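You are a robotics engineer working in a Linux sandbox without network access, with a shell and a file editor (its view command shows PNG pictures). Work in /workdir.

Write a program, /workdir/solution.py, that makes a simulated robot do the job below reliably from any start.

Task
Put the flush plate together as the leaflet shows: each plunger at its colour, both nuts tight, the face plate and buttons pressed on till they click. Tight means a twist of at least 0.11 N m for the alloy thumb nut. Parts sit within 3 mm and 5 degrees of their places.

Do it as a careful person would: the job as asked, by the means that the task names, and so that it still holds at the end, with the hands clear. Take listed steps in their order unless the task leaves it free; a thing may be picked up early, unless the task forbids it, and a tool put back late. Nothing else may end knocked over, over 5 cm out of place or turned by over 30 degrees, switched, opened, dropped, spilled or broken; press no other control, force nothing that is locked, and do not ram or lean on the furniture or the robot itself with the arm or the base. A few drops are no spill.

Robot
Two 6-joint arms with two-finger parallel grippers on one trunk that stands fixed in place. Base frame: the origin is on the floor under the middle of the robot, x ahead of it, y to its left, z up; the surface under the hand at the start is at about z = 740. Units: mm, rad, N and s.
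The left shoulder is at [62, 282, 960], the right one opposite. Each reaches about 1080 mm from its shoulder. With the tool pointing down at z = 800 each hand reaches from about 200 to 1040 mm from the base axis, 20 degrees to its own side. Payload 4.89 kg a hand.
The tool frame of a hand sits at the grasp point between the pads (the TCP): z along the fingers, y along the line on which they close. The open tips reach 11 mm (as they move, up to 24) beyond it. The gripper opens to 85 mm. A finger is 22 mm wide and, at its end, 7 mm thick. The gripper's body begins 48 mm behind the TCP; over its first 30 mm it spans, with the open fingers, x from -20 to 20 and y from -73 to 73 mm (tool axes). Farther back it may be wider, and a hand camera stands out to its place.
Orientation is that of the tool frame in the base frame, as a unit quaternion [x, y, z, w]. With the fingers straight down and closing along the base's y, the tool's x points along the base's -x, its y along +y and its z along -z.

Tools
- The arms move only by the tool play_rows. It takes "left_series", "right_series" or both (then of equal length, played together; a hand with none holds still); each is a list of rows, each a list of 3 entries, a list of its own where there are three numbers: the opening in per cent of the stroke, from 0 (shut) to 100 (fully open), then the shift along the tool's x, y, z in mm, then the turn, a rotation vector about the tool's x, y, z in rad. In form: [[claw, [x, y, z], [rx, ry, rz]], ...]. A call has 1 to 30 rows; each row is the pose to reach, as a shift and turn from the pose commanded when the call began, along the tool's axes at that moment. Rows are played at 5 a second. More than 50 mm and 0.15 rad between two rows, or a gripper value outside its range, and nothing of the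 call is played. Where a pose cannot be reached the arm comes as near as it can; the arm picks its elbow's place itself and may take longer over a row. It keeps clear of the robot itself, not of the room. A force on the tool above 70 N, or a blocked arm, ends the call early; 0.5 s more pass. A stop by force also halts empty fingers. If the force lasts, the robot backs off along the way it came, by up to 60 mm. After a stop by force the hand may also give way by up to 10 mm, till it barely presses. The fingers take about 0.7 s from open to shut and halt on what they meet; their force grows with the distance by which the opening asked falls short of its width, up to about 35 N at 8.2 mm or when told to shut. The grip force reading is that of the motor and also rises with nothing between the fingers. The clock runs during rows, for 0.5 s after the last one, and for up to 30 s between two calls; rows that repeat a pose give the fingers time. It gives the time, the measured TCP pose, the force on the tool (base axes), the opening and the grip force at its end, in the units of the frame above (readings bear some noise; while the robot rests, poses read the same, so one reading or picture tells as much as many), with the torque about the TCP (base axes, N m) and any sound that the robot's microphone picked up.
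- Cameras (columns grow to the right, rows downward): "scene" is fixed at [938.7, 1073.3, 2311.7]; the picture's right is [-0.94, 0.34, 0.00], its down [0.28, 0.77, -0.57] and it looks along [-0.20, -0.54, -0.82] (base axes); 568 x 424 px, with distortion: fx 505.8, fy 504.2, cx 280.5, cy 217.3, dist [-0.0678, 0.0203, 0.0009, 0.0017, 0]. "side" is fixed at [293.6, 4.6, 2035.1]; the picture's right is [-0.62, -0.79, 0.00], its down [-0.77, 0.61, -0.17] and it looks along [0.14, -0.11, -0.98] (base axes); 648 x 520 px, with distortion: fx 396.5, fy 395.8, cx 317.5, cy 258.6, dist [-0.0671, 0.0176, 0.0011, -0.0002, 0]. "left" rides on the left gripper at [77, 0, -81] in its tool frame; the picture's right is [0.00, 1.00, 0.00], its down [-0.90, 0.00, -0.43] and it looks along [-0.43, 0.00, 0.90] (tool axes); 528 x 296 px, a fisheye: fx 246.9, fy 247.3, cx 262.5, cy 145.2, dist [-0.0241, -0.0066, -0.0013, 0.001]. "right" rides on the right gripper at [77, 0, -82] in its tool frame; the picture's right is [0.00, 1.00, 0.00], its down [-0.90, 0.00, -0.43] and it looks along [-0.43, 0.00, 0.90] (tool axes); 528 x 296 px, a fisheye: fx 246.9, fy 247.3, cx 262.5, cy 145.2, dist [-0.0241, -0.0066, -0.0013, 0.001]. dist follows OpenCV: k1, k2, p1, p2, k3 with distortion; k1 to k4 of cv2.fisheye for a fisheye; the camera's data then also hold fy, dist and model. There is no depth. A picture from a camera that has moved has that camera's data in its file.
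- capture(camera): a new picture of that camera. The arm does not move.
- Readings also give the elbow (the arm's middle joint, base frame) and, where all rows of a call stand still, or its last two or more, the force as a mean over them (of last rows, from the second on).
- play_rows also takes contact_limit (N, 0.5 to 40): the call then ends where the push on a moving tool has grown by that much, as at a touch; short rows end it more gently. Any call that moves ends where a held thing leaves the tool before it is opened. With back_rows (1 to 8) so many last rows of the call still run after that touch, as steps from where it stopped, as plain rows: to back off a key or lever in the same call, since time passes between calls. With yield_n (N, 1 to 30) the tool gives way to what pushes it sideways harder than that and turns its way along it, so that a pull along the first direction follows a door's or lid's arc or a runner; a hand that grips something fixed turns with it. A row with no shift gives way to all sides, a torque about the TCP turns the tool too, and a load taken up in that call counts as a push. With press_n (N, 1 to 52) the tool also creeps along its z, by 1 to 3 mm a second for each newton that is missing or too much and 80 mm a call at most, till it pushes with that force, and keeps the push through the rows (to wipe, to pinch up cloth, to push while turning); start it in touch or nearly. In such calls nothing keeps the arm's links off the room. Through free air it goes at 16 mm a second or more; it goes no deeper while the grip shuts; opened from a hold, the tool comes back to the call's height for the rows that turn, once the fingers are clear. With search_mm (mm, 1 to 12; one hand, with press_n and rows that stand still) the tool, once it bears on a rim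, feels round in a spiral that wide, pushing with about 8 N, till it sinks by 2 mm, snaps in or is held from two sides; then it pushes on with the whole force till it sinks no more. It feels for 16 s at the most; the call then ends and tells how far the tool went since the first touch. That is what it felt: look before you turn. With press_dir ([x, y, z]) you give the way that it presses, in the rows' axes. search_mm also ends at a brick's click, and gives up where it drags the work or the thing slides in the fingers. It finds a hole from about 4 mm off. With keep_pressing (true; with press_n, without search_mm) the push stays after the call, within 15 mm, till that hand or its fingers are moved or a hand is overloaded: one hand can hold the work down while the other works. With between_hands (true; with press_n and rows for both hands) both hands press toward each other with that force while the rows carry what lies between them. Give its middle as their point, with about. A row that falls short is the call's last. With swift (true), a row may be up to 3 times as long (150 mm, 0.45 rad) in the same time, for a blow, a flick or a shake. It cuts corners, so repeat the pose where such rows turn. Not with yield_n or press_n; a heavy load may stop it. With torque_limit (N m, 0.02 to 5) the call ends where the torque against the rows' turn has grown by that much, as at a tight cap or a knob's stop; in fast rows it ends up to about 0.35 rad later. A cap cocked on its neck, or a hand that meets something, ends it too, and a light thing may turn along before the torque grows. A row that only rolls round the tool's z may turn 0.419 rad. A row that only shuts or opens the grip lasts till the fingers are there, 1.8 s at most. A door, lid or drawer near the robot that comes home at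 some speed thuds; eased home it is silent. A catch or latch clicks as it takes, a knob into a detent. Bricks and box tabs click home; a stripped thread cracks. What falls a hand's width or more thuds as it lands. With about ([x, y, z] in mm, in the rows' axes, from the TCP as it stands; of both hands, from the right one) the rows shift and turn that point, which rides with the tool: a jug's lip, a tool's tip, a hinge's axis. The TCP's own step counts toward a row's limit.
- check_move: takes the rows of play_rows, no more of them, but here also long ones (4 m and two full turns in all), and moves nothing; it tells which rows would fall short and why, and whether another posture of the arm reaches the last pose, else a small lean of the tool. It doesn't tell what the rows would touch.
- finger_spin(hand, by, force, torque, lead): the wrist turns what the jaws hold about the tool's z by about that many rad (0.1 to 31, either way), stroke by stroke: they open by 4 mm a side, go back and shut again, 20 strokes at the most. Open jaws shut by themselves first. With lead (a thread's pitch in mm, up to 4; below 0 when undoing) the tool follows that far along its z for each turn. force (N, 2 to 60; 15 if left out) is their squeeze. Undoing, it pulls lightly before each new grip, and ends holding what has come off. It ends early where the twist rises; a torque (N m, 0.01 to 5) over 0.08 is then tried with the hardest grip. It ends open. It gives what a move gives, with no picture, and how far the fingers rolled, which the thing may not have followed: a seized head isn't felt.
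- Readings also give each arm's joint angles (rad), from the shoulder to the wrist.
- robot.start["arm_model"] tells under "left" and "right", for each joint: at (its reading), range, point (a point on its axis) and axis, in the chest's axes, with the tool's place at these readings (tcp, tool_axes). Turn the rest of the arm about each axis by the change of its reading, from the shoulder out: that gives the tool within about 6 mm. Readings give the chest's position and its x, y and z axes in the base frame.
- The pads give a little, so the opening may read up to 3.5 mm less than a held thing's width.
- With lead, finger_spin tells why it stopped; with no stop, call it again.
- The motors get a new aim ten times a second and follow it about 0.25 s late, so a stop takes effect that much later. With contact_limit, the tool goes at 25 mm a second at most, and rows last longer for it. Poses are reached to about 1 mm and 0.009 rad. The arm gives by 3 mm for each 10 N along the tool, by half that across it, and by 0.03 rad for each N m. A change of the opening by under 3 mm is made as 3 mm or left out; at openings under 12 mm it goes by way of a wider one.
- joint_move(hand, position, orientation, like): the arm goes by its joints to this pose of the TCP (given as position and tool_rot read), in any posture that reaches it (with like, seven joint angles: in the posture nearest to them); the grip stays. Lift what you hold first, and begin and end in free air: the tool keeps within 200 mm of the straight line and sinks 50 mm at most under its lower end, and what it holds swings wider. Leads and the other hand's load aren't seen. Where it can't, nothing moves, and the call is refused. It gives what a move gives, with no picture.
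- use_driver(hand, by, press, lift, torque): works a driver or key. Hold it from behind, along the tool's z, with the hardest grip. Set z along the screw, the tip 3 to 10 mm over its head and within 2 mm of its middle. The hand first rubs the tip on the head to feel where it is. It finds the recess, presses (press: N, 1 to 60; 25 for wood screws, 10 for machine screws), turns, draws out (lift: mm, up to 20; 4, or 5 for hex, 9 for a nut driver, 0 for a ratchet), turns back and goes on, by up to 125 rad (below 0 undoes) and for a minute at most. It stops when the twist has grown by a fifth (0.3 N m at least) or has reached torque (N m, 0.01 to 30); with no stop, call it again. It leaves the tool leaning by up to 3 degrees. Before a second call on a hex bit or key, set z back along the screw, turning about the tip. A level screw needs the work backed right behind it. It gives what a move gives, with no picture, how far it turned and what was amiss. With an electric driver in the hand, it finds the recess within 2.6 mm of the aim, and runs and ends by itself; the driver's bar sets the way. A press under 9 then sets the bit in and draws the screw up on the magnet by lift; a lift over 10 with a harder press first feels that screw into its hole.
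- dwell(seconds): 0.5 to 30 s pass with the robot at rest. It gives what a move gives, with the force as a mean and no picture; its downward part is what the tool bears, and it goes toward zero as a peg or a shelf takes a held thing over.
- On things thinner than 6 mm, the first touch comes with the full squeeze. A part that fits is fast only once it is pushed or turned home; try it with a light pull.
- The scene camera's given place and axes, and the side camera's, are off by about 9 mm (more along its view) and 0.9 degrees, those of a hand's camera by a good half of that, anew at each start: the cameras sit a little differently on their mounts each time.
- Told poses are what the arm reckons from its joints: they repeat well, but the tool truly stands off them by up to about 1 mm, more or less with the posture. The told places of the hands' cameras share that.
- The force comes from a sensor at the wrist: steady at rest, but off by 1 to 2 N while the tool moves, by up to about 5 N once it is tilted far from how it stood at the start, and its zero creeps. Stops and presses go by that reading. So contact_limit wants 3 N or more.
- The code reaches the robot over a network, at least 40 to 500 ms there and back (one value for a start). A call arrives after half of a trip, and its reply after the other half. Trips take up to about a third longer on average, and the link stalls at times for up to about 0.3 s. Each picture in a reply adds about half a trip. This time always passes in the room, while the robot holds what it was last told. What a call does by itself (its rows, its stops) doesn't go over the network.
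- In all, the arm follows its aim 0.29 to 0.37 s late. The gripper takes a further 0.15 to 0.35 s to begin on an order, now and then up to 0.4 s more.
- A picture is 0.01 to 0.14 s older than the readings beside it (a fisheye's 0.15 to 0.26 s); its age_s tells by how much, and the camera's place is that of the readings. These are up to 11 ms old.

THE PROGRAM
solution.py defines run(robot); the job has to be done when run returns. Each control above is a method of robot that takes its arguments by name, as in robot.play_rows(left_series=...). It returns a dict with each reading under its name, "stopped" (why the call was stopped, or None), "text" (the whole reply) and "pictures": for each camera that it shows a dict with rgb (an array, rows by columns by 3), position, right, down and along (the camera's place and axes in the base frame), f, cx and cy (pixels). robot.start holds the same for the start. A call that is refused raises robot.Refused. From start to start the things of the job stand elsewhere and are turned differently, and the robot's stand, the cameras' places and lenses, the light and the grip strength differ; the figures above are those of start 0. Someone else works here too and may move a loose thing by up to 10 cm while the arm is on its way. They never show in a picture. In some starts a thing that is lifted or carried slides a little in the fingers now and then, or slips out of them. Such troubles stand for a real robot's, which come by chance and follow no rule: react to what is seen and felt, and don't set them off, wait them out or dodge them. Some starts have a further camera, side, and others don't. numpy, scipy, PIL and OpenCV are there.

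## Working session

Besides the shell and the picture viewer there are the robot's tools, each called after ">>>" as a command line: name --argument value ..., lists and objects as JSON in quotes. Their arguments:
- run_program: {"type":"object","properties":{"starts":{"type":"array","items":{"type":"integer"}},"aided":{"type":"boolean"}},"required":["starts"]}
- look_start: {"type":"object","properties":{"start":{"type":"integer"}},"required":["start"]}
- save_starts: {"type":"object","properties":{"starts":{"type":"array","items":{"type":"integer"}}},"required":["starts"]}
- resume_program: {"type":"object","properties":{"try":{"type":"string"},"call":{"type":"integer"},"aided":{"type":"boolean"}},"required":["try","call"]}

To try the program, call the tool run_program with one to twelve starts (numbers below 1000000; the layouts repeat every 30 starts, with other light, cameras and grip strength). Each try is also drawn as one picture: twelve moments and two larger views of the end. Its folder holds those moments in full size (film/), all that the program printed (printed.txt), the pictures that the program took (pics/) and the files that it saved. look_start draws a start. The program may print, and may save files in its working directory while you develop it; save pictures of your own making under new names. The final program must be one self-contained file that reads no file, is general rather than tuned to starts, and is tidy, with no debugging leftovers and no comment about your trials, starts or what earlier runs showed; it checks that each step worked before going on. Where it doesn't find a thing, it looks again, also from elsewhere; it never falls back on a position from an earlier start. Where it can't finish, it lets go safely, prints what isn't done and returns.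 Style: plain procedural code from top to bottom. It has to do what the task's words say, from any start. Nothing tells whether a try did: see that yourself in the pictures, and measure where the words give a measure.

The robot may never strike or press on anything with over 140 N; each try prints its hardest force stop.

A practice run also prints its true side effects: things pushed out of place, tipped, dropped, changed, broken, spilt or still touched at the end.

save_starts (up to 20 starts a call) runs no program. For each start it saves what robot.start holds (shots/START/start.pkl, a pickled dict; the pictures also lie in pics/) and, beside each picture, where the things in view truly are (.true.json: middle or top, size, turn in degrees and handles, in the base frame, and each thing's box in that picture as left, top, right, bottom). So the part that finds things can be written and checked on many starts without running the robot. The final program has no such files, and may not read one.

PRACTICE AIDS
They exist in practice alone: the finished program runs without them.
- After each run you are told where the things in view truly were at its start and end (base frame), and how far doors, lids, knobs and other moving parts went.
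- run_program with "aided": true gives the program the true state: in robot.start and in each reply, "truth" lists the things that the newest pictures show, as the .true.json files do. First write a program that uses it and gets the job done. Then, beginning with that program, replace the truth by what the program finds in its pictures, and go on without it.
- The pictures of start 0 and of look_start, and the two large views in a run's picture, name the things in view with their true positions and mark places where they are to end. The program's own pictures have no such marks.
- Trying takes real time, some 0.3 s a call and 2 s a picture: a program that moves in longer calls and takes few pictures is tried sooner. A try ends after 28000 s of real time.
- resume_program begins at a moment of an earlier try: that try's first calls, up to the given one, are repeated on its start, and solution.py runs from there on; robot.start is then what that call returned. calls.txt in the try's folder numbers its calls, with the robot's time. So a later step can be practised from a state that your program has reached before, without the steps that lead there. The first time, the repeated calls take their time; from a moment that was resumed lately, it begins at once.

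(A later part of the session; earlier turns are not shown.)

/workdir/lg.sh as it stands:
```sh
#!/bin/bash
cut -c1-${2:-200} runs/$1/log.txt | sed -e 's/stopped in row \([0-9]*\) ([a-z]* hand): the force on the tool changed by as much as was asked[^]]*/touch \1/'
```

```bash
cd /workdir && cat > flt.sh <<'E'
#!/bin/bash
./lg.sh $1 400 | awk -v p="$2" '$0~p{f=1} f' | grep -v "^.\{13\} \{7,\}[a-z]" | grep -v "like_underside\|~ play_rows \['touch\|set_down\|> insert\|> pick\|take_stock" | sed 's/^ *[0-9.]* //; s/turn \[[^]]*\] //; s/  */ /g' | cut -c1-${5:-165} | sed -n "$3,$4p"
E
chmod +x flt.sh; ./flt.sh 028_start284 'install ..plate' 6 42; echo ----; ./lg.sh 028_start283 200 | grep -B7 -A3 -i "above 70\|70 N" | sed 's/^ *[0-9.]* //' | cut -c1-170
```

```text
c621 < pick True w 37.6 support 0.83 shift [0.12, 0.04, 0.12] 
c625 INJECTED DROP plate offset [ 39. -116. 36.] [([652.0, -92.0, 788.0], 15, array([-119., -29., 48.]))]
c625 < lose plate 
c626 < insert False 
c626 > came_to_its_seat 
c629 < lower gap 0.0 off [0.93, 0.03] F [-0.4, 0.4, 2.8] w 0.0 
c630 > press_home 
c632 < lower gap -3.3 off [1.33, 1.33] F [-1.1, -0.5, 4.8] w 0.0 
c635 < lower gap -3.1 off [1.23, 0.33] F [-0.3, 0.5, 3.9] w 0.0 
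c636 < press_home False 
c636 < came_to_its_seat False 
c636 > survey None
c654 < fix_frame False support 0.37 shift [0.31, -0.43, 0.0] [611.7 23.3 740. ] tilt 0.0 yaw 95.3 [est-true [-0.3 0.3 0. ] tilt 0 yaw 95] 
c660 < inspect plate [650.7 -84.8 788.3] tilt 11.6 yaw -85.6 {'plate': 0.2} [est-true [-1.3 8.2 0.3] tilt 15 yaw 94] 
c660 > survey None
c678 < fix_frame False support 0.38 shift [0.55, -0.13, 0.0] [611.7 23.3 740. ] tilt 0.0 yaw 95.3 [est-true [-0.3 0.3 0. ] tilt 0 yaw 95] 
c684 < inspect plate [650.8 -84.9 787.9] tilt 11.4 yaw -85.7 {'plate': 0.21} [est-true [-1.2 8.1 -0.1] tilt 15 yaw 94] 
c684 > survey None
c702 < fix_frame False support 0.40 shift [0.54, -0.14, 0.0] [611.7 23.3 740. ] tilt 0.0 yaw 95.3 [est-true [-0.3 0.3 0. ] tilt 0 yaw 95] 
c708 < inspect plate [651. -85.1 790.1] tilt 14.7 yaw -85.9 {'plate': 0.29} [est-true [-1. 7.9 2.1] tilt 15 yaw 94] 
c708 > survey None
c726 < fix_frame False support 0.36 shift [0.27, -0.35, 0.0] [611.7 23.3 740. ] tilt 0.0 yaw 95.3 [est-true [-0.3 0.3 0. ] tilt 0 yaw 95] 
c732 < inspect plate [650.8 -85. 788.1] tilt 11.4 yaw -85.6 {'plate': 0.2} [est-true [-1.2 8. 0.1] tilt 15 yaw 94] 
c732 > survey None
c750 < fix_frame False support 0.40 shift [0.47, -0.42, 0.0] [611.7 23.3 740. ] tilt 0.0 yaw 95.3 [est-true [-0.3 0.3 0. ] tilt 0 yaw 95] 
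c756 < inspect plate [650.8 -84.8 788.2] tilt 11.5 yaw -85.7 {'plate': 0.21} [est-true [-1.2 8.2 0.2] tilt 15 yaw 94] 
c756 > survey None
c774 < fix_frame False support 0.41 shift [0.55, -0.09, 0.0] [611.7 23.3 740. ] tilt 0.0 yaw 95.3 [est-true [-0.3 0.3 0. ] tilt 0 yaw 95] 
c780 < inspect plate [650.9 -85.1 790.2] tilt 14.7 yaw -85.9 {'plate': 0.29} [est-true [-1.1 7.9 2.2] tilt 15 yaw 94] 
c780 > survey None
c798 < fix_frame False support 0.36 shift [0.35, -0.55, 0.0] [611.7 23.3 740. ] tilt 0.0 yaw 95.3 [est-true [-0.3 0.3 0. ] tilt 0 yaw 95] 
c798 < install False cpu 118
----
c378     < seen_in_hand True support 0.66 shift [0.03, -0.02, -0.03] turn [-0.0, -0.6, -0.0] [est-true [0.2 0.4 0.2] tilt 0 yaw 149] v0378_insert.pkl 
c378     < fix_frame True support 0.73 shift [-0.04, -0.04, 0.0] turn [0.0, 0.0, 0.03] [602.8 146.5 740. ] tilt 0.0 yaw -54.1 [est-true [-0.2 -0.5  0. ] tilt 0 yaw -54] 
c379     ~ play_rows ['touch 9] {'contact_limit': 4.0}
c379     < lower gap 0.8 off [-0.05, 0.12] turn [-0.15, -0.54, -0.01] F [-0.8, 0.1, 0.3] w 19.9 
c379   < insert True 
c379   > tighten 
c380     ~ finger_spin ['fingers rolled: 17.453', 'strokes: 7'] {'hand': 'left', 'by': 31, 'force': 20, 'torque': 0.15, 'lead': 0.8}
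c382     ~ finger_spin ['stops so far: 1, the hardest at 70 N', 'stopped: the force on the tool passed its limit at 70 N (the readings are from after the stop); the comma
c383     ~ play_rows ['stops so far: 1, the hardest at 70 N', 'stopped in row 3 (left hand): the held thing left the tool; the commanded pose is now the measured one'] {}
c383   < tighten False 
c383   < lose nut 
c383   > came_to_its_seat 
c384     ~ play_rows ['stops so far: 1, the hardest at 70 N'] {}
c385     ~ play_rows ['stops so far: 1, the hardest at 70 N', 'touch 24] {'contact_limit'
c385     < lower gap 1.4 off [-0.34, 0.12] turn [0.36, 0.04, 0.26] F [-0.6, 0.2, 1.0] w 0.0 
c386     ~ play_rows ['stops so far: 1, the hardest at 70 N'] {}
c386     > finish_nut 1.400000000000091
c387       ~ play_rows ['stops so far: 1, the hardest at 70 N'] {}
c388       ~ play_rows ['stops so far: 1, the hardest at 70 N'] {'contact_limit': 4.0}
c388       < lower gap -0.5 off [0.46, 0.22] turn [-0.11, 0.02, -0.0] F [-0.7, 0.6, -0.1] w 34.8 
c389       ~ play_rows ['stops so far: 1, the hardest at 70 N'] {}
c390       ~ finger_spin ['stops so far: 1, the hardest at 70 N', 'fingers rolled: 13.701', 'strokes: 7', 'stopped: the twist at the wrist rose to the torque asked for'] 
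c390       > tighten 
c391         ~ finger_spin ['stops so far: 1, the hardest at 70 N', 'fingers rolled: 0.017', 'strokes: 2', 'stopped: the twist at the wrist rose to the torque asked for']
c392         ~ finger_spin ['stops so far: 1, the hardest at 70 N', 'fingers rolled: 0.0', 'strokes: 2', 'stopped: the twist at the wrist rose to the torque asked for'] {
c393         ~ finger_spin ['stops so far: 1, the hardest at 70 N', 'fingers rolled: 0.0', 'strokes: 2', 'stopped: the twist at the wrist rose to the torque asked for'] {
c394         ~ play_rows ['stops so far: 1, the hardest at 70 N'] {}
c395         ~ play_rows ['stops so far: 1, the hardest at 70 N'] {}
c396         ~ play_rows ['stops so far: 1, the hardest at 70 N'] {}
c397         ~ play_rows ['stops so far: 1, the hardest at 70 N', 'touch 8] {'contact_li
c397         < lower gap -0.5 off [0.16, 0.12] turn [-0.16, -0.04, 0.04] F [-0.7, 0.2, 0.2] w 0.0 
c398         ~ play_rows ['stops so far: 1, the hardest at 70 N'] {}
c399         ~ play_rows ['stops so far: 1, the hardest at 70 N'] {}
c401         ~ play_rows ['stops so far: 1, the hardest at 70 N'] {}
c402         ~ play_rows ['stops so far: 1, the hardest at 70 N'] {}
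c403         < fix_frame True support 0.78 shift [0.76, -0.98, 0.0] turn [0.0, 0.0, -1.34] [602.4 145.4 740. ] tilt 0.0 yaw -55.5 [est-true [-0.6 -0.6  0. ] tilt 0 yaw -5
c403       < tighten True 
c403     < finish_nut True 
c403   < came_to_its_seat True 
c403 < install True cpu 55
c403 > install ('nut', array([92. ,  0. , 48.5]))
c403   > came_to_its_seat 
c404     ~ play_rows ['stops so far: 1, the hardest at 70 N'] {}
c405     ~ play_rows ['stops so far: 1, the hardest at 70 N'] {}
c406     ~ play_rows ['stops so far: 1, the hardest at 70 N', 'touch 26] {'contact_limit'
c406     < lower gap -3.6 off [-0.1, -0.38] turn [-0.13, -0.22, -0.06] F [-0.8, 0.5, 0.0] w 0.0 
c407     ~ play_rows ['stops so far: 1, the hardest at 70 N'] {}
c407   < came_to_its_seat False 
c407   > survey None
c408     ~ play_rows ['stops so far: 1, the hardest at 70 N'] {}
c410     ~ play_rows ['stops so far: 1, the hardest at 70 N'] {}
c412     ~ play_rows ['stops so far: 1, the hardest at 70 N'] {}
c414     ~ play_rows ['stops so far: 1, the hardest at 70 N'] {}
c416     ~ play_rows ['stops so far: 1, the hardest at 70 N'] {}
c417     ~ play_rows ['stops so far: 1, the hardest at 70 N'] {}
c419     ~ play_rows ['stops so far: 1, the hardest at 70 N'] {}
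c421     ~ play_rows ['stops so far: 1, the hardest at 70 N'] {}
c423     ~ play_rows ['stops so far: 1, the hardest at 70 N'] {}
c424     < fix_frame True support 0.76 shift [-0.21, -0.18, 0.0] turn [0.0, 0.0, 0.02] [602.2 145.4 740. ] tilt 0.0 yaw -55.4 [est-true [-0.8 -0.6  0. ] tilt 0 yaw -55] 
c424          board [617.1 452.8 740. ] tilt 0.0 yaw 90.0 {} [est-true [ -0.9  -0.2 -15. ] tilt 0 yaw -90]
c424          board [ 590.3 -203.6  740. ] tilt 0.0 yaw 87.6 {} [est-true [-0.7 -0.6 -4. ] tilt 0 yaw -93]
--
c424          nut [ 756.5 -489.7  747.6] tilt 86.4 yaw 0.3 {'spring': 0.16, 'nut': 0.25, 'holder': 0.14} [est-true [ 206.5 -710.7  -40.4] tilt 0 yaw 120]
c424          spring [ 577.3 -627.5  752.2] tilt 12.8 yaw -0.5 {'spring': 0.23, 'nut': 0.25, 'holder': 0.16} [est-true [ -50.7 -736.5   -4.8] tilt 0 yaw 98]
c424          spring [ 721.3 -326.2  749.8] tilt 90.8 yaw -179.0 {'spring': 0.35, 'nut': 0.4, 'holder': 0.25} [est-true [  93.3 -435.2   -7.2] tilt 0 yaw 98]
c424          holder [583.9 565.5 759.9] tilt 0.0 yaw -0.0 {} 
c424          holder [447.8 130.4 750.7] tilt 0.0 yaw 0.0 {} 
c424          holder [614.8 407.6 760. ] tilt 0.0 yaw -0.0 {} 
c424     < take_stock leaflet [788. 124.] cpu 14
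c425   ~ play_rows ['stops so far: 1, the hardest at 70 N'] {}
c426   ~ play_rows ['stops so far: 1, the hardest at 70 N'] {}
c428   ~ play_rows ['stops so far: 1, the hardest at 70 N'] {}
c430   ~ play_rows ['stops so far: 1, the hardest at 70 N'] {}
c431   < like_underside 0.00 
c431   < like_underside 0.25 
c431   < inspect nut [579.7 232.3 753.8] tilt 91.5 yaw 119.4 {'spring': 0.37, 'nut': 0.63, 'holder': 0.22} [est-true [-0.3  0.3 -0.2] tilt 90 yaw -71] cpu 10
c431   < best_plan None 
c431   > make_room 
c431     < push_plan (np.float64(4.2), array([ 4.4, -7.8,  0. ]), '[567.6 253.7 783.5] tilt 180.0 yaw 29.4', array([  7.6, -13.5,   0. ])) cpu 10
c432     ~ play_rows ['stops so far: 1, the hardest at 70 N'] {}
c433     ~ play_rows ['stops so far: 1, the hardest at 70 N'] {}
c434     ~ play_rows ['stops so far: 1, the hardest at 70 N'] {'contact_limit': 3.0}
c434     < lower gap -3.6 off [0.52, -0.68] turn [-0.14, 0.08, -0.1] F [-1.0, 0.9, 0.0] w 0.0 
c435     ~ play_rows ['stops so far: 1, the hardest at 70 N', 'touch 4] {'contact_limit'
c436     ~ play_rows ['stops so far: 1, the hardest at 70 N'] {}
c437     ~ play_rows ['stops so far: 1, the hardest at 70 N'] {}
c439     ~ play_rows ['stops so far: 1, the hardest at 70 N'] {}
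c440     ~ play_rows ['stops so far: 1, the hardest at 70 N'] {}
c441     < fix_frame True support 0.78 shift [0.13, 0.27, 0.0] turn [0.0, 0.0, 0.0] [602.5 145.5 740. ] tilt 0.0 yaw -55.4 [est-true [-0.5 -0.5  0. ] tilt 0 yaw -55] 
c441   < make_room True cpu 10
c442   ~ play_rows ['stops so far: 1, the hardest at 70 N'] {}
c444   ~ play_rows ['stops so far: 1, the hardest at 70 N'] {}
c446   ~ play_rows ['stops so far: 1, the hardest at 70 N'] {}
c447   < like_underside 0.25 
c447   < like_underside 0.15 
c447   < inspect nut [581.  231.9 753.9] tilt 89.5 yaw -69.1 {'spring': 0.39, 'nut': 0.66, 'holder': 0.31} [est-true [-0.  -0.1 -0.1] tilt 90 yaw -69] cpu 10
c447   < best_plan None 
c447   > make_room 
c447     < push_plan (np.float64(4.4), array([  4.6, -12.1,   0. ]), '[572.4 254.3 783.3] tilt 180.0 yaw 110.9', array([  5.7, -15. ,   0. ])) cpu 6
c448     ~ play_rows ['stops so far: 1, the hardest at 70 N'] {}
c449     ~ play_rows ['stops so far: 1, the hardest at 70 N', 'touch 12] {'contact_limit'
c449     < lower gap -3.4 off [0.98, 0.41] turn [0.0, 0.0, 0.25] F [-1.7, 1.3, -0.2] w 0.0 
c450     ~ play_rows ['stops so far: 1, the hardest at 70 N'] {'contact_limit': 8.0}
c451     ~ play_rows ['stops so far: 1, the hardest at 70 N'] {}
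c452     ~ play_rows ['stops so far: 1, the hardest at 70 N'] {}
c454     ~ play_rows ['stops so far: 1, the hardest at 70 N'] {}
c455     ~ play_rows ['stops so far: 1, the hardest at 70 N'] {}
c456     < fix_frame True support 0.78 shift [-0.04, 0.19, 0.0] turn [0.0, 0.0, 0.02] [602.6 145.6 740. ] tilt 0.0 yaw -55.4 [est-true [-0.4 -0.4  0. ] tilt 0 yaw -55] 
c456   < make_room True cpu 6
c457   ~ play_rows ['stops so far: 1, the hardest at 70 N'] {}
c459   ~ play_rows ['stops so far: 1, the hardest at 70 N'] {}
c461   ~ play_rows ['stops so far: 1, the hardest at 70 N'] {}
c462   < like_underside 0.25 
c462   < like_underside 0.11 
c462   < inspect nut [585.3 220.2 753.8] tilt 90.3 yaw -71.2 {'spring': 0.34, 'nut': 0.61, 'holder': 0.33} [est-true [ 0.3 -0.8 -0.2] tilt 90 yaw -69] cpu 10
c462   < best_plan None 
c462   > make_room 
c462   < make_room False 
c462   > came_to_its_seat 
c463     ~ play_rows ['stops so far: 1, the hardest at 70 N'] {}
c464     ~ play_rows ['stops so far: 1, the hardest at 70 N'] {}
c465     ~ play_rows ['stops so far: 1, the hardest at 70 N', 'touch 26] {'contact_limit'
c465     < lower gap -3.4 off [-0.12, -0.17] turn [-0.2, 0.16, -0.07] F [-1.5, 0.4, 0.0] w 0.0 
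c466     ~ play_rows ['stops so far: 1, the hardest at 70 N'] {}
c466   < came_to_its_seat False 
c466   > survey None
c467     ~ play_rows ['stops so far: 1, the hardest at 70 N'] {}
c469     ~ play_rows ['stops so far: 1, the hardest at 70 N'] {}
c471     ~ play_rows ['stops so far: 1, the hardest at 70 N'] {}
c473     ~ play_rows ['stops so far: 1, the hardest at 70 N'] {}
c475     ~ play_rows ['stops so far: 1, the hardest at 70 N'] {}
c476     ~ play_rows ['stops so far: 1, the hardest at 70 N'] {}
c478     ~ play_rows ['stops so far: 1, the hardest at 70 N'] {}
c480     ~ play_rows ['stops so far: 1, the hardest at 70 N'] {}
c482     ~ play_rows ['stops so far: 1, the hardest at 70 N'] {}
c483     < fix_frame True support 0.75 shift [-0.1, -0.47, 0.0] turn [0.0, 0.0, 0.01] [602.2 145.4 740. ] tilt 0.0 yaw -55.4 [est-true [-0.8 -0.6  0. ] tilt 0 yaw -55] 
c483          board [617.2 452.7 740. ] tilt 0.0 yaw 90.1 {} [est-true [ -0.8  -0.3 -15. ] tilt 0 yaw -90]
c483          board [ 590.5 -203.   740. ] tilt 0.0 yaw 87.6 {} [est-true [-0.5 -0.  -4. ] tilt 0 yaw -93]
--
c483          holder [ 798.6 -493.8  751.6] tilt 0.0 yaw 0.0 {'spring': 0.38, 'nut': 0.39, 'holder': 0.38} 
c483          spring [ 708.  -331.   756.9] tilt 95.7 yaw -1.5 {'spring': 0.29, 'nut': 0.28, 'holder': 0.26} [est-true [  80.  -440.    -0.1] tilt 0 yaw 98]
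c483          spring [ 550.6 -595.7  755.9] tilt 27.5 yaw 0.5 {'spring': 0.28, 'nut': 0.36, 'holder': 0.22} [est-true [ -77.4 -704.7   -1.1] tilt 0 yaw 98]
c483          holder [583.9 565.5 759.9] tilt 0.0 yaw -0.0 {} 
c483          holder [447.8 130.4 750.7] tilt 0.0 yaw 0.0 {} 
c483          holder [614.8 407.6 760. ] tilt 0.0 yaw -0.0 {} 
c483     < take_stock leaflet [788. 124.] cpu 18
c484   ~ play_rows ['stops so far: 1, the hardest at 70 N'] {}
c485   ~ play_rows ['stops so far: 1, the hardest at 70 N'] {}
c487   ~ play_rows ['stops so far: 1, the hardest at 70 N'] {}
c489   ~ play_rows ['stops so far: 1, the hardest at 70 N'] {}
c490   < like_underside 0.25 
c490   < like_underside 0.23 
c490   < inspect nut [585.1 220.8 753.5] tilt 91.2 yaw -72.0 {'spring': 0.36, 'nut': 0.61, 'holder': 0.31} [est-true [ 0.1 -0.2 -0.5] tilt 90 yaw -69] cpu 11
c490   < best_plan None 
c490   > make_room 
c490     < push_plan (np.float64(5.0), array([-5.9,  6.8,  0. ]), '[599.4 204.1 783.2] tilt 180.0 yaw -139.5', array([-8.1,  9.5,  0. ])) 
c491     ~ play_rows ['stops so far: 1, the hardest at 70 N'] {}
c492     ~ play_rows ['stops so far: 1, the hardest at 70 N'] {'contact_limit': 3.0}
c492     < lower gap -3.8 off [0.09, 0.35] turn [0.03, 0.25, 0.3] F [-1.3, 0.9, 0.6] w 0.0 
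c493     ~ play_rows ['stops so far: 1, the hardest at 70 N'] {'contact_limit': 8.0}
c494     ~ play_rows ['stops so far: 1, the hardest at 70 N'] {}
c495     ~ play_rows ['stops so far: 1, the hardest at 70 N'] {}
c497     ~ play_rows ['stops so far: 1, the hardest at 70 N'] {}
c498     ~ play_rows ['stops so far: 1, the hardest at 70 N'] {}
c499     < fix_frame True support 0.77 shift [0.05, 0.32, 0.0] turn [0.0, 0.0, -0.01] [602.4 145.6 740. ] tilt 0.0 yaw -55.4 [est-true [-0.6 -0.4  0. ] tilt 0 yaw -55] 
c499   < make_room True cpu 5
c500   ~ play_rows ['stops so far: 1, the hardest at 70 N'] {}
c502   ~ play_rows ['stops so far: 1, the hardest at 70 N'] {}
c504   ~ play_rows ['stops so far: 1, the hardest at 70 N'] {}
< truncated lines 203-482 >
...17.4 451.5 740. ] tilt 0.0 yaw 90.1 {} [est-true [ -0.6  -1.5 -15. ] tilt 0 yaw -90]
c724          board [ 589.9 -202.1  740. ] tilt 0.0 yaw 87.4 {} [est-true [-1.1  0.9 -4. ] tilt 0 yaw -93]
--
c724          large button [ 551.2 -509.3  750.2] tilt 0.0 yaw 0.0 {'large button': 0.37, 'small button': 0.32} [est-true [  88.2 -454.3   -6.8] tilt 15 yaw 80]
c724          spring [ 795.5 -495.1  752.1] tilt 81.9 yaw -1.2 {'spring': 0.37, 'nut': 0.39, 'holder': 0.36} [est-true [ 167.5 -605.1   -4.9] tilt 0 yaw 97]
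c724          spring [ 550.7 -594.6  755.7] tilt 32.2 yaw -0.0 {'spring': 0.29, 'nut': 0.29, 'holder': 0.23} [est-true [ -77.3 -704.6   -1.3] tilt 0 yaw 97]
c724          holder [583.9 565.5 759.9] tilt 0.0 yaw -0.0 {} 
c724          holder [447.8 130.4 750.7] tilt 0.0 yaw 0.0 {} 
c724          holder [614.8 407.6 760. ] tilt 0.0 yaw -0.0 {} 
c724     < take_stock leaflet [788. 124.] cpu 14
c725   ~ play_rows ['stops so far: 1, the hardest at 70 N'] {}
c727   ~ play_rows ['stops so far: 1, the hardest at 70 N'] {}
c729   ~ play_rows ['stops so far: 1, the hardest at 70 N'] {}
c730   < inspect plate [599.5 102.  795.2] tilt 1.9 yaw -43.5 {'plate': 0.75} [est-true [-0.5 -0.   0.2] tilt 2 yaw -44] 
c730   < best_plan 1 price 0.23 lean -0 end -0 width 37.6 take 60 direct False 
c730   > pick ('right', 'plate', 730)
c731     ~ play_rows ['stops so far: 1, the hardest at 70 N'] {}
c733     ~ play_rows ['stops so far: 1, the hardest at 70 N'] {'contact_limit': 4.0}
c733     < lower gap 0.5 off [0.53, 0.24] turn [-0.05, -0.17, -0.01] F [0.3, 0.6, 0.4] w 60.0 
c734     ~ play_rows ['stops so far: 1, the hardest at 70 N'] {}
c735     ~ play_rows ['stops so far: 1, the hardest at 70 N'] {}
c735   < pick True w 37.7 support 0.77 shift [-0.49, 0.25, 0.3] turn [0.0, -0.0, 0.06] 
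c735   > set_down None
c736     ~ play_rows ['stops so far: 1, the hardest at 70 N'] {}
c737     ~ play_rows ['stops so far: 1, the hardest at 70 N', 'touch 17] {'contact_limit'
c737     < lower gap 0.0 off [0.37, 0.21] turn [0.03, 0.16, 0.11] F [0.1, 0.7, -1.7] w 37.7 
c738     ~ play_rows ['stops so far: 1, the hardest at 70 N'] {}
c739     ~ play_rows ['stops so far: 1, the hardest at 70 N'] {}
c739   < set_down  
c740   ~ play_rows ['stops so far: 1, the hardest at 70 N'] {}
c742   ~ play_rows ['stops so far: 1, the hardest at 70 N'] {}
c744   ~ play_rows ['stops so far: 1, the hardest at 70 N'] {}
c745   < inspect plate [ 622.5 -110.2  755.1] tilt 0.0 yaw -21.1 {'plate': 0.81} [est-true [-0.5 -0.2  0.1] tilt 0 yaw -21] 
c746   ~ play_rows ['stops so far: 1, the hardest at 70 N'] {}
c748   ~ play_rows ['stops so far: 1, the hardest at 70 N'] {}
c749   ~ play_rows ['stops so far: 1, the hardest at 70 N'] {}
c750   < fix_frame True support 0.83 shift [-0.02, 0.59, 0.0] turn [0.0, 0.0, -0.0] [602.8 145.8 740. ] tilt 0.0 yaw -55.7 [est-true [-0.2 -0.2  0. ] tilt 0 yaw -56] 
c750   < best_plan 1 price 0.43 lean -0 end -0 width 37.6 take 60 direct True 
c750   > pick ('right', 'plate', 750)
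c751     ~ play_rows ['stops so far: 1, the hardest at 70 N'] {}
c753     ~ play_rows ['stops so far: 1, the hardest at 70 N'] {'contact_limit': 4.0}
c753     < lower gap 0.5 off [0.29, 0.04] turn [-0.04, 0.25, -0.19] F [-0.4, 1.7, -0.4] w 60.5 
c754     ~ play_rows ['stops so far: 1, the hardest at 70 N'] {}
c755     ~ play_rows ['stops so far: 1, the hardest at 70 N'] {}
c755   < pick True w 37.7 support 0.78 shift [-0.13, 0.2, -0.01] turn [0.0, -0.0, 0.08] 
c755   > insert 
c756     ~ play_rows ['stops so far: 1, the hardest at 70 N'] {}
c757     < seen_in_hand True support 0.80 shift [1.03, 0.18, -0.17] turn [-0.11, 0.32, -0.18] [est-true [-1.1  0.1  0. ] tilt 0 yaw -56] v0757_insert.pkl 
c758     ~ play_rows ['stops so far: 1, the hardest at 70 N', 'touch 9] {'contact_limit'
c758     < lower gap 1.9 off [0.75, 0.08] turn [-0.06, 0.18, 0.18] F [0.1, 1.3, -2.5] w 37.7 
c758   < insert True 
c759   ~ play_rows ['stops so far: 1, the hardest at 70 N'] {}
c760   ~ play_rows ['stops so far: 1, the hardest at 70 N'] {}
c760   > press_home 
c761     ~ play_rows ['stops so far: 1, the hardest at 70 N'] {}
c762     ~ play_rows ['stops so far: 1, the hardest at 70 N'] {}
c763     ~ play_rows ['heard: snap', 'stops so far: 1, the hardest at 70 N', 'touch 15] {
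c763     < lower gap 0.3 off [1.33, 0.55] turn [-0.25, 0.04, 0.16] F [-1.3, 0.4, 3.5] w 0.0 
c764     ~ play_rows ['stops so far: 1, the hardest at 70 N'] {}
c764   < press_home True 
c764 < install True cpu 49
c764 > install ('large button', array([-45.,   0.,  58.]))
c765   ~ play_rows ['stops so far: 1, the hardest at 70 N'] {}
c767   ~ play_rows ['stops so far: 1, the hardest at 70 N'] {}
c769   ~ play_rows ['stops so far: 1, the hardest at 70 N'] {}
c770   < like_underside 0.00 
c770   < like_underside -0.22 
c770   < inspect large button [462.8 -55.1 757.3] tilt 14.6 yaw -1.1 {'large button': 0.53, 'small button': 0.25} [est-true [-0.2 -0.1  0.3] tilt 15 yaw 80] 
c770   < best_plan 1 price 0.74 lean 10 end -5 width 58.0 take 74 direct None 
c770   > pick ('right', 'large button', 770)
c771     ~ play_rows ['stops so far: 1, the hardest at 70 N'] {}
c773     ~ play_rows ['stops so far: 1, the hardest at 70 N'] {'contact_limit': 4.0}
c773     < lower gap 0.1 off [-0.39, 0.21] turn [0.09, -0.2, -0.12] F [-0.7, 0.3, -0.4] w 73.9 
c774     ~ play_rows ['stops so far: 1, the hardest at 70 N'] {}
c775     ~ play_rows ['stops so far: 1, the hardest at 70 N'] {}
c775   < pick True w 57.1 support 0.58 shift [0.53, -0.01, 0.02] turn [0.0, -0.0, 0.0] 
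c775   > set_down None
c776     ~ play_rows ['stops so far: 1, the hardest at 70 N'] {}
c777     ~ play_rows ['stops so far: 1, the hardest at 70 N', 'touch 15] {'contact_limit'
c777     < lower gap 1.7 off [-0.33, 0.39] turn [0.19, -0.21, -0.08] F [0.2, 1.4, 0.1] w 57.1 
c778     ~ play_rows ['stops so far: 1, the hardest at 70 N'] {}
c779     ~ play_rows ['stops so far: 1, the hardest at 70 N'] {}
c779   < set_down  
c780   ~ play_rows ['stops so far: 1, the hardest at 70 N'] {}
c782   ~ play_rows ['stops so far: 1, the hardest at 70 N'] {}
c784   ~ play_rows ['stops so far: 1, the hardest at 70 N'] {}
c785   < like_underside 0.00 
c785   < like_underside -0.28 
c785   < inspect large button [479.2 -94.6 758.3] tilt 0.0 yaw -0.0 {'large button': 0.65, 'small button': 0.24} [est-true [ 0.2  0.4 -0.7] tilt 0 yaw 52] 
c785   < best_plan 1 price 0.04 lean 0 end 0 width 58.0 take 74 direct True 
c785   > pick ('right', 'large button', 785)
c786     ~ play_rows ['stops so far: 1, the hardest at 70 N'] {}
c788     ~ play_rows ['stops so far: 1, the hardest at 70 N'] {'contact_limit': 4.0}
c788     < lower gap -0.5 off [-0.34, 0.32] turn [-0.19, -0.17, 0.09] F [0.5, 0.9, -0.3] w 73.9 
c789     ~ play_rows ['stops so far: 1, the hardest at 70 N'] {}
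c790     ~ play_rows ['stops so far: 1, the hardest at 70 N'] {}
c790   < pick True w 58.1 support 0.56 shift [-0.12, -0.24, 0.27] turn [0.0, 0.0, 0.0] 
c790   > insert 
c791     ~ play_rows ['stops so far: 1, the hardest at 70 N'] {}
c792     ~ play_rows ['stops so far: 1, the hardest at 70 N'] {}
c793     ~ play_rows ['stops so far: 1, the hardest at 70 N'] {}
c794     INJECTED DROP large button offset [-17. -47.  27.] [([560.0, 135.0, 809.0], 0, array([-15., -41.,  69.]))]
c794     < lose large button 
c795     ~ play_rows ['stops so far: 1, the hardest at 70 N'] {}
c795   < insert False 
c795   > came_to_its_seat 
c796     ~ play_rows ['stops so far: 1, the hardest at 70 N'] {}
c797     ~ play_rows ['stops so far: 1, the hardest at 70 N'] {}
c798     ~ play_rows ['stops so far: 1, the hardest at 70 N'] {'contact_limit': 4.0}
c798     < lower gap -6.5 off [0.71, 0.19] turn [-0.05, -0.1, 0.25] F [0.1, 1.2, -0.4] w 0.0 
c799     ~ play_rows ['stops so far: 1, the hardest at 70 N'] {}
c799   < came_to_its_seat False 
c799   > survey None
c800     ~ play_rows ['stops so far: 1, the hardest at 70 N'] {}
c801     ~ play_rows ['stops so far: 1, the hardest at 70 N'] {}
c803     ~ play_rows ['stops so far: 1, the hardest at 70 N'] {}
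c805     ~ play_rows ['stops so far: 1, the hardest at 70 N'] {}
c807     ~ play_rows ['stops so far: 1, the hardest at 70 N'] {}
c809     ~ play_rows ['stops so far: 1, the hardest at 70 N'] {}
c810     ~ play_rows ['stops so far: 1, the hardest at 70 N'] {}
c812     ~ play_rows ['stops so far: 1, the hardest at 70 N'] {}
c814     ~ play_rows ['stops so far: 1, the hardest at 70 N'] {}
c816     ~ play_rows ['stops so far: 1, the hardest at 70 N'] {}
c817     < fix_frame True support 0.73 shift [0.14, 0.31, 0.0] turn [0.0, 0.0, 0.1] [603.1 145.9 740. ] tilt 0.0 yaw -55.6 [est-true [ 0.1 -0.1  0. ] tilt 0 yaw -56] 
c817          board [617.4 453.  740. ] tilt 0.0 yaw 90.0 {} [est-true [ -0.6  -0.  -15. ] tilt 0 yaw -90]
c817          board [ 590.4 -202.8  740. ] tilt 0.0 yaw 87.4 {} [est-true [-0.6  0.2 -4. ] tilt 0 yaw -93]
--
c817          spring [ 601.4 -498.3  762.2] tilt 65.6 yaw 8.0 {'spring': 0.23, 'nut': 0.24, 'holder': 0.22} [est-true [ -27.6 -608.3    5.2] tilt 0 yaw 97]
c817          nut [590.6 572.7 750.4] tilt 38.0 yaw -3.9 {'spring': 0.13, 'nut': 0.22, 'holder': 0.11} [est-true [ 39.6 350.7 -37.6] tilt 0 yaw 120]
c817          spring [599.1 117.3 808.4] tilt 102.8 yaw 82.1 {'spring': 0.21, 'nut': 0.2, 'holder': 0.07} [est-true [-29.9   7.3  51.4] tilt 0 yaw 97]
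c817          spring [ 795.5 -495.1  752.1] tilt 81.9 yaw -1.2 {'spring': 0.37, 'nut': 0.4, 'holder': 0.36} [est-true [ 166.5 -605.1   -4.9] tilt 0 yaw 97]
c817          holder [447.8 130.4 750.7] tilt 0.0 yaw 0.0 {} 
c817          holder [614.8 407.6 760. ] tilt 0.0 yaw -0.0 {} 
c817     < take_stock leaflet [788. 124.] cpu 9
c818   ~ play_rows ['stops so far: 1, the hardest at 70 N'] {}
c820   ~ play_rows ['stops so far: 1, the hardest at 70 N'] {}
c822   ~ play_rows ['stops so far: 1, the hardest at 70 N'] {}
c823   < like_underside 0.00 
c823   < like_underside -0.25 
c823   < inspect large button [560.1 134.9 808.8] tilt 0.0 yaw -0.0 {'large button': 0.65, 'small button': 0.26} [est-true [ 0.1 -0.1 -0.2] tilt 0 yaw 160] 
c823   < best_plan 1 price 0.20 lean -0 end -0 width 58.0 take 74 direct True 
c823   > pick ('right', 'large button', 823)
c824     ~ play_rows ['stops so far: 1, the hardest at 70 N'] {}
c826     ~ play_rows ['stops so far: 1, the hardest at 70 N'] {'contact_limit': 4.0}
c826     < lower gap 0.7 off [0.04, 0.03] turn [0.0, -0.34, -0.11] F [0.3, 1.5, -0.4] w 74.4 
c827     ~ play_rows ['stops so far: 1, the hardest at 70 N'] {}
c828     ~ play_rows ['stops so far: 1, the hardest at 70 N'] {}
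c828   < pick True w 58.1 support 0.69 shift [-0.43, 0.17, 0.2] turn [-0.0, -0.0, 0.0] 
c828   > insert 
c829     ~ play_rows ['stops so far: 1, the hardest at 70 N'] {}
c830     < seen_in_hand True support 0.76 shift [-0.53, -0.04, 0.25] turn [0.0, -0.55, -0.0] [est-true [-0.2  0.6  0.1] tilt 0 yaw -76] v0830_insert.pkl 
c830     < fix_frame True support 0.76 shift [-0.79, -0.19, 0.0] turn [0.0, 0.0, 0.0] [602.5 146.5 740. ] tilt 0.0 yaw -55.6 [est-true [-0.5  0.5  0. ] tilt 0 yaw -56] 
c831     ~ play_rows ['stops so far: 1, the hardest at 70 N', 'touch 12] {'contact_limit'
c831     < lower gap -0.2 off [-0.44, -0.51] turn [0.04, -0.07, -0.29] F [0.0, 1.4, -0.1] w 58.1 
c831     FAKED GAP
c832     ~ play_rows ['heard: snap', 'stops so far: 1, the hardest at 70 N'] {'contact_limit': 18}
c832     < lower gap -1.5 off [0.26, 0.19] turn [0.04, -0.07, 0.38] F [-1.8, -0.2, 8.8] w 58.1 
c832   < insert True 
c833   ~ play_rows ['stops so far: 1, the hardest at 70 N'] {}
c834   ~ play_rows ['stops so far: 1, the hardest at 70 N'] {}
c834   > press_home 
c835     ~ play_rows ['stops so far: 1, the hardest at 70 N'] {}
c836     ~ play_rows ['stops so far: 1, the hardest at 70 N'] {}
c837     ~ play_rows ['stops so far: 1, the hardest at 70 N', 'touch 13] {'contact_limit'
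c837     < lower gap 0.7 off [-0.06, 0.53] turn [0.05, 0.1, 0.11] F [-0.7, 0.6, 1.3] w 0.0 
c838     ~ play_rows ['stops so far: 1, the hardest at 70 N'] {}
c838   < press_home True 
c838 < install True cpu 18
c838 > install ('small button', array([45.,  0., 58.]))
c839   ~ play_rows ['stops so far: 1, the hardest at 70 N'] {}
c841   ~ play_rows ['stops so far: 1, the hardest at 70 N'] {}
c843   ~ play_rows ['stops so far: 1, the hardest at 70 N'] {}
c844   < like_underside 0.00 
c844   < like_underside -0.22 
c844   < inspect small button [ 364.3 -208.5  749.1] tilt 0.0 yaw -0.3 {'large button': 0.2, 'small button': 0.61} [est-true [ 0.3 -0.5 -0.9] tilt 0 yaw 83] 
c844   < best_plan 1 price 0.01 lean -0 end -0 width 41.6 take 58 direct True 
c844   > pick ('right', 'small button', 844)
c845     ~ play_rows ['stops so far: 1, the hardest at 70 N'] {}
c847     ~ play_rows ['stops so far: 1, the hardest at 70 N'] {'contact_limit': 4.0}
c847     < lower gap -0.2 off [-0.15, 0.42] turn [0.03, -0.23, -0.11] F [0.4, 1.7, -0.3] w 58.3 
c848     ~ play_rows ['stops so far: 1, the hardest at 70 N'] {}
c849     ~ play_rows ['stops so far: 1, the hardest at 70 N'] {}
c849   < pick True w 42.0 support 0.53 shift [-0.03, -0.35, 0.25] turn [-0.0, 0.0, 0.0] 
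c849   > insert 
c850     ~ play_rows ['stops so far: 1, the hardest at 70 N'] {}
c851     < seen_in_hand True support 0.74 shift [-0.46, -0.02, 0.83] turn [-0.0, -0.54, -0.0] [est-true [-0.3 -0.2 -0.8] tilt 0 yaw 13] v0851_insert.pkl 
c851     < fix_frame True support 0.73 shift [-0.23, -0.29, 0.0] turn [0.0, 0.0, -0.1] [602.1 146.5 740. ] tilt 0.0 yaw -55.7 [est-true [-0.9  0.5  0. ] tilt 0 yaw -56] 
c852     ~ play_rows ['stops so far: 1, the hardest at 70 N', 'touch 10] {'contact_limit'
c852     < lower gap 3.2 off [0.62, 0.35] turn [0.24, -0.29, -0.14] F [0.4, 1.5, -1.0] w 42.0 
c853     ~ play_rows ['stops so far: 1, the hardest at 70 N'] {}
c854     < seen_in_hand True support 0.72 shift [-0.45, -0.02, 0.81] turn [-0.0, -0.53, -0.0] [est-true [-0.5 -0.2 -0.6] tilt 1 yaw 12] v0854_insert.pkl 
c854     < fix_frame True support 0.75 shift [0.33, 0.33, 0.0] turn [0.0, 0.0, 0.15] [602.6 146.4 740. ] tilt 0.0 yaw -55.5 [est-true [-0.4  0.4  0. ] tilt 0 yaw -56] 
c855     ~ play_rows ['stops so far: 1, the hardest at 70 N', 'touch 12] {'contact_limit'
c855     < lower gap -0.5 off [0.06, 0.18] turn [-0.31, -0.12, 0.01] F [-0.1, 1.5, 0.9] w 42.0 
c855   < insert True 
c856   ~ play_rows ['stops so far: 1, the hardest at 70 N'] {}
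c857   ~ play_rows ['stops so far: 1, the hardest at 70 N'] {}
c857   > press_home 
c858     ~ play_rows ['stops so far: 1, the hardest at 70 N'] {}
c859     ~ play_rows ['stops so far: 1, the hardest at 70 N'] {}
c860     ~ play_rows ['heard: snap', 'stops so far: 1, the hardest at 70 N', 'touch 13] {
c860     < lower gap 0.9 off [0.84, 0.61] turn [-0.26, 0.01, -0.11] F [-0.5, 1.0, 0.9] w 0.0 
c861     ~ play_rows ['stops so far: 1, the hardest at 70 N'] {}
c861   < press_home True 
c861 < install True 
c862 ~ play_rows ['stops so far: 1, the hardest at 70 N'] {}
```

```bash
cd /workdir && ./flt.sh 028_start287 'INJECTED' 1 40; ./lg.sh 028_start284 200 | awk '/INJECTED DROP plate/{f=1} f' | grep -E "^.{13} {7,}(plate|large|small)" | head -12
```

```text
c129 INJECTED DROP spring offset [-2. 24. 84.] [([706.0, -125.0, 757.0], 0, array([-46., -1., 17.])), ([745.0, -78.0, 757.0], 90, array([-94., -39., 17.]))]
c129 < lose spring 
c130 < insert False 
c130 > came_to_its_seat 
c133 < lower gap -6.6 off [-0.17, 0.92] F [0.1, -0.6, -0.1] w 0.0 
c134 < came_to_its_seat False 
c134 > survey None
c151 < fix_frame True support 0.74 shift [-1.26, -1.08, 0.0] [ 661.9 -134.1 740. ] tilt 0.0 yaw -168.4 [est-true [-0.1 -0.1 0. ] tilt 0 yaw -168] 
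c158 < inspect spring [746.6 -77.6 756.9] tilt 0.0 yaw 0.0 {'spring': 0.48, 'nut': 0.59, 'holder': 0.4} [est-true [ 1.6 0.4 -0.1] tilt 90 yaw -145] cpu 6
c158 < best_plan 1 price 1.42 lean 0 end 0 width 26.4 take 45 direct None 
c161 < lower gap 0.1 off [0.03, 0.27] F [-0.4, -0.6, 0.1] w 45.1 
c164 < pick False w 44.9 support 0.44 shift [0.11, 0.19, 0.02] 
c169 < fix_frame True support 0.76 shift [1.0, 0.7, 0.0] [ 661. -135. 740.] tilt 0.0 yaw -168.3 [est-true [-1. -1. 0.] tilt 0 yaw -168] 
c175 < inspect spring [734.6 -76.6 773.3] tilt 40.4 yaw 7.6 {'spring': 0.29, 'nut': 0.26, 'holder': 0.13} [est-true [16.6 1.4 15.3] tilt 90 yaw 0] cpu 10
c175 > search_near None
c181 < search_near spring [ 577.9 -175. 811.3] tilt 30.2 yaw 2.1 {'spring': 0.11} [est-true [-128.1 -50. 54.3] tilt 0 yaw 176] cpu 11
c187 < inspect holder [ 563.5 -162.4 754.6] tilt 0.0 yaw 0.0 {'spring': 0.07, 'nut': 0.07, 'holder': 0.07} cpu 16
c193 < inspect holder [647.7 326.7 759. ] tilt 0.0 yaw 0.0 {'spring': 0.37, 'nut': 0.33, 'holder': 0.76} 
c199 < inspect holder [647.5 176.9 758.9] tilt 0.0 yaw -0.0 {'spring': 0.37, 'nut': 0.33, 'holder': 0.74} 
c205 < inspect nut [475.7 282.1 745.5] tilt 0.0 yaw -0.0 {'spring': 0.18, 'nut': 0.79, 'holder': 0.18} [est-true [-0.3 -0.9 0.5] tilt 0 yaw 19] 
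c211 < inspect nut [456. 125.5 745.4] tilt 0.0 yaw -0.1 {'spring': 0.18, 'nut': 0.78, 'holder': 0.2} [est-true [-1. -0.5 0.4] tilt 0 yaw -56] 
c211 > survey None
c228 < fix_frame True support 0.72 shift [-1.3, -0.9, 0.0] [ 662.1 -133.8 740. ] tilt 0.0 yaw -168.3 [est-true [0.1 0.2 0. ] tilt 0 yaw -168] 
c228 > comb_table None
c228 < comb_table ["holder [647.8 176.9 757.9] tilt 0.0 yaw -0.0 {'spring': 0.55, 'nut': 0.53, 'holder': 0.78} ", "nut [456.1 126.3 746. ] tilt 0.0 yaw -0.0 {'spring
c235 < inspect spring [716.8 -78.1 757.5] tilt 87.0 yaw 0.4 {'spring': 0.58, 'nut': 0.62, 'holder': 0.43} [est-true [-1.2 -0.1 -0.5] tilt 90 yaw 0] 
c235 < best_plan None cpu 8
c235 > make_room 
 1822.0 c654          plate [655.7 -89.5 756.9] tilt 0.0 yaw -88.4 {'plate': 1.0} [est-true [  3.7   3.5 -31.1] tilt 15 yaw 94]
 1822.0 c654          small button [ 538.4 -367.9  758.4] tilt 0.0 yaw 0.0 {'large button': 0.3, 'small button': 0.69} [est-true [ 0.4  0.1 -0.6] tilt 0 yaw -30]
 1822.0 c654          large button [ 526.7 -230.5  758.6] tilt 0.0 yaw -0.0 {'large button': 0.68, 'small button': 0.33} [est-true [ 0.7  0.5 -0.4] tilt 0 yaw 83]
 1872.7 c678          plate [650.9 -90.6 756.9] tilt 0.0 yaw -85.5 {'plate': 1.0} [est-true [ -1.1   2.4 -31.1] tilt 15 yaw 94]
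 1872.7 c678          small button [ 538.4 -367.8  758.6] tilt 0.0 yaw -0.0 {'large button': 0.34, 'small button': 0.7} [est-true [ 0.4  0.2 -0.4] tilt 0 yaw -30]
 1872.7 c678          large button [ 526.6 -230.9  758.3] tilt 0.0 yaw -0.0 {'large button': 0.69, 'small button': 0.33} [est-true [ 0.6  0.1 -0.7] tilt 0 yaw 83]
 1920.8 c702          plate [648.  -85.4 791.4] tilt 0.0 yaw -90.7 {'plate': 1.0} [est-true [-4.   7.6  3.4] tilt 15 yaw 94]
 1920.8 c702          small button [ 538.5 -367.6  758. ] tilt 0.0 yaw -0.0 {'large button': 0.38, 'small button': 0.69} [est-true [ 0.5  0.4 -1. ] tilt 0 yaw -30]
 1920.8 c702          large button [ 526.4 -230.5  758.8] tilt 0.0 yaw 0.0 {'large button': 0.69, 'small button': 0.34} [est-true [ 0.4  0.5 -0.2] tilt 0 yaw 83]
 1920.8 c702          small button [ 735.5 -598.2  757.9] tilt 23.8 yaw 0.3 {'large button': 0.28, 'small button': 0.32} [est-true [ 197.5 -230.2   -1.1] tilt 0 yaw -30]
 1970.9 c726          plate [654.8 -89.9 757.6] tilt 0.0 yaw -88.0 {'plate': 1.0} [est-true [  2.8   3.1 -30.4] tilt 15 yaw 94]
 1970.9 c726          small button [ 538.1 -367.8  758.1] tilt 0.0 yaw -0.0 {'large button': 0.28, 'small button': 0.69} [est-true [ 0.1  0.2 -0.9] tilt 0 yaw -30]
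```

```bash
cd /workdir && cp -r src /tmp/src_028 && wc -l src/*.py && ls runs | tail -12 && cat ed.py && cat lv.py
```

```text
  249 src/a_base.py
  294 src/b_vision.py
  317 src/c_survey.py
  240 src/d_plan.py
  314 src/e_moves.py
  328 src/f_job.py
 1742 total
027_start276
027_start277
027_start278
027_start279
028_start280
028_start281
028_start282
028_start283
028_start284
028_start285
028_start286
028_start287
def sub(f,a,b,n=1):
    s=open(f).read(); assert s.count(a)>=1,(f,a); assert n!=1 or s.count(a)==1,(f,a,s.count(a)); open(f,'w').write(s.replace(a,b))
def fn(f,name,text):
    """replace a top-level function"""
    import re
    s=open(f).read(); a=s.index('def '+name+'('); m=re.search(r'\n\n\n|\n*\Z',s[a:]); open(f,'w').write(s[:a]+text.strip('\n')+s[a+m.start():])
A,B,C,D,E,F=['src/'+n for n in ('a_base.py','b_vision.py','c_survey.py','d_plan.py','e_moves.py','f_job.py')]
from dv import *
def lv(run,call):
    f=glob.glob(f'/workdir/runs/{run}/v{call:04d}_*.pkl')[0]; D=ld(f); v=dict(D['view'])
    v['image']=cv2.imdecode(v.pop('png'),1).astype(np.float32)
    sts=sorted(glob.glob(f'/workdir/runs/{run}/state*.pkl'))
    if sts: state.update(ld(sts[0]))
    else: state.update(table=740.0,shoulder={'left':np.array([62,282,960.]),'right':np.array([62,-282,960.])})
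    state.update(D['state']); fixleaf()
    return prepared(v),D['truth']
def fixleaf():
    l=state.get('leaflet')
    if l is not None and len(l)==3: state['leaflet']=np.array([l[0]-4,(l[1]+l[2])/2])
def calls(run,who): return [int(f.split('/v')[-1][:4]) for f in sorted(glob.glob(f'/workdir/runs/{run}/v*_{who}.pkl'))]
def at_pose(hand,pose,w=85):
    state['reading']={hand+'_position':pose[0],hand+'_tool_rot':Rotation.from_matrix(pose[1]).as_quat(),hand+'_width':w,'clock':0}
```

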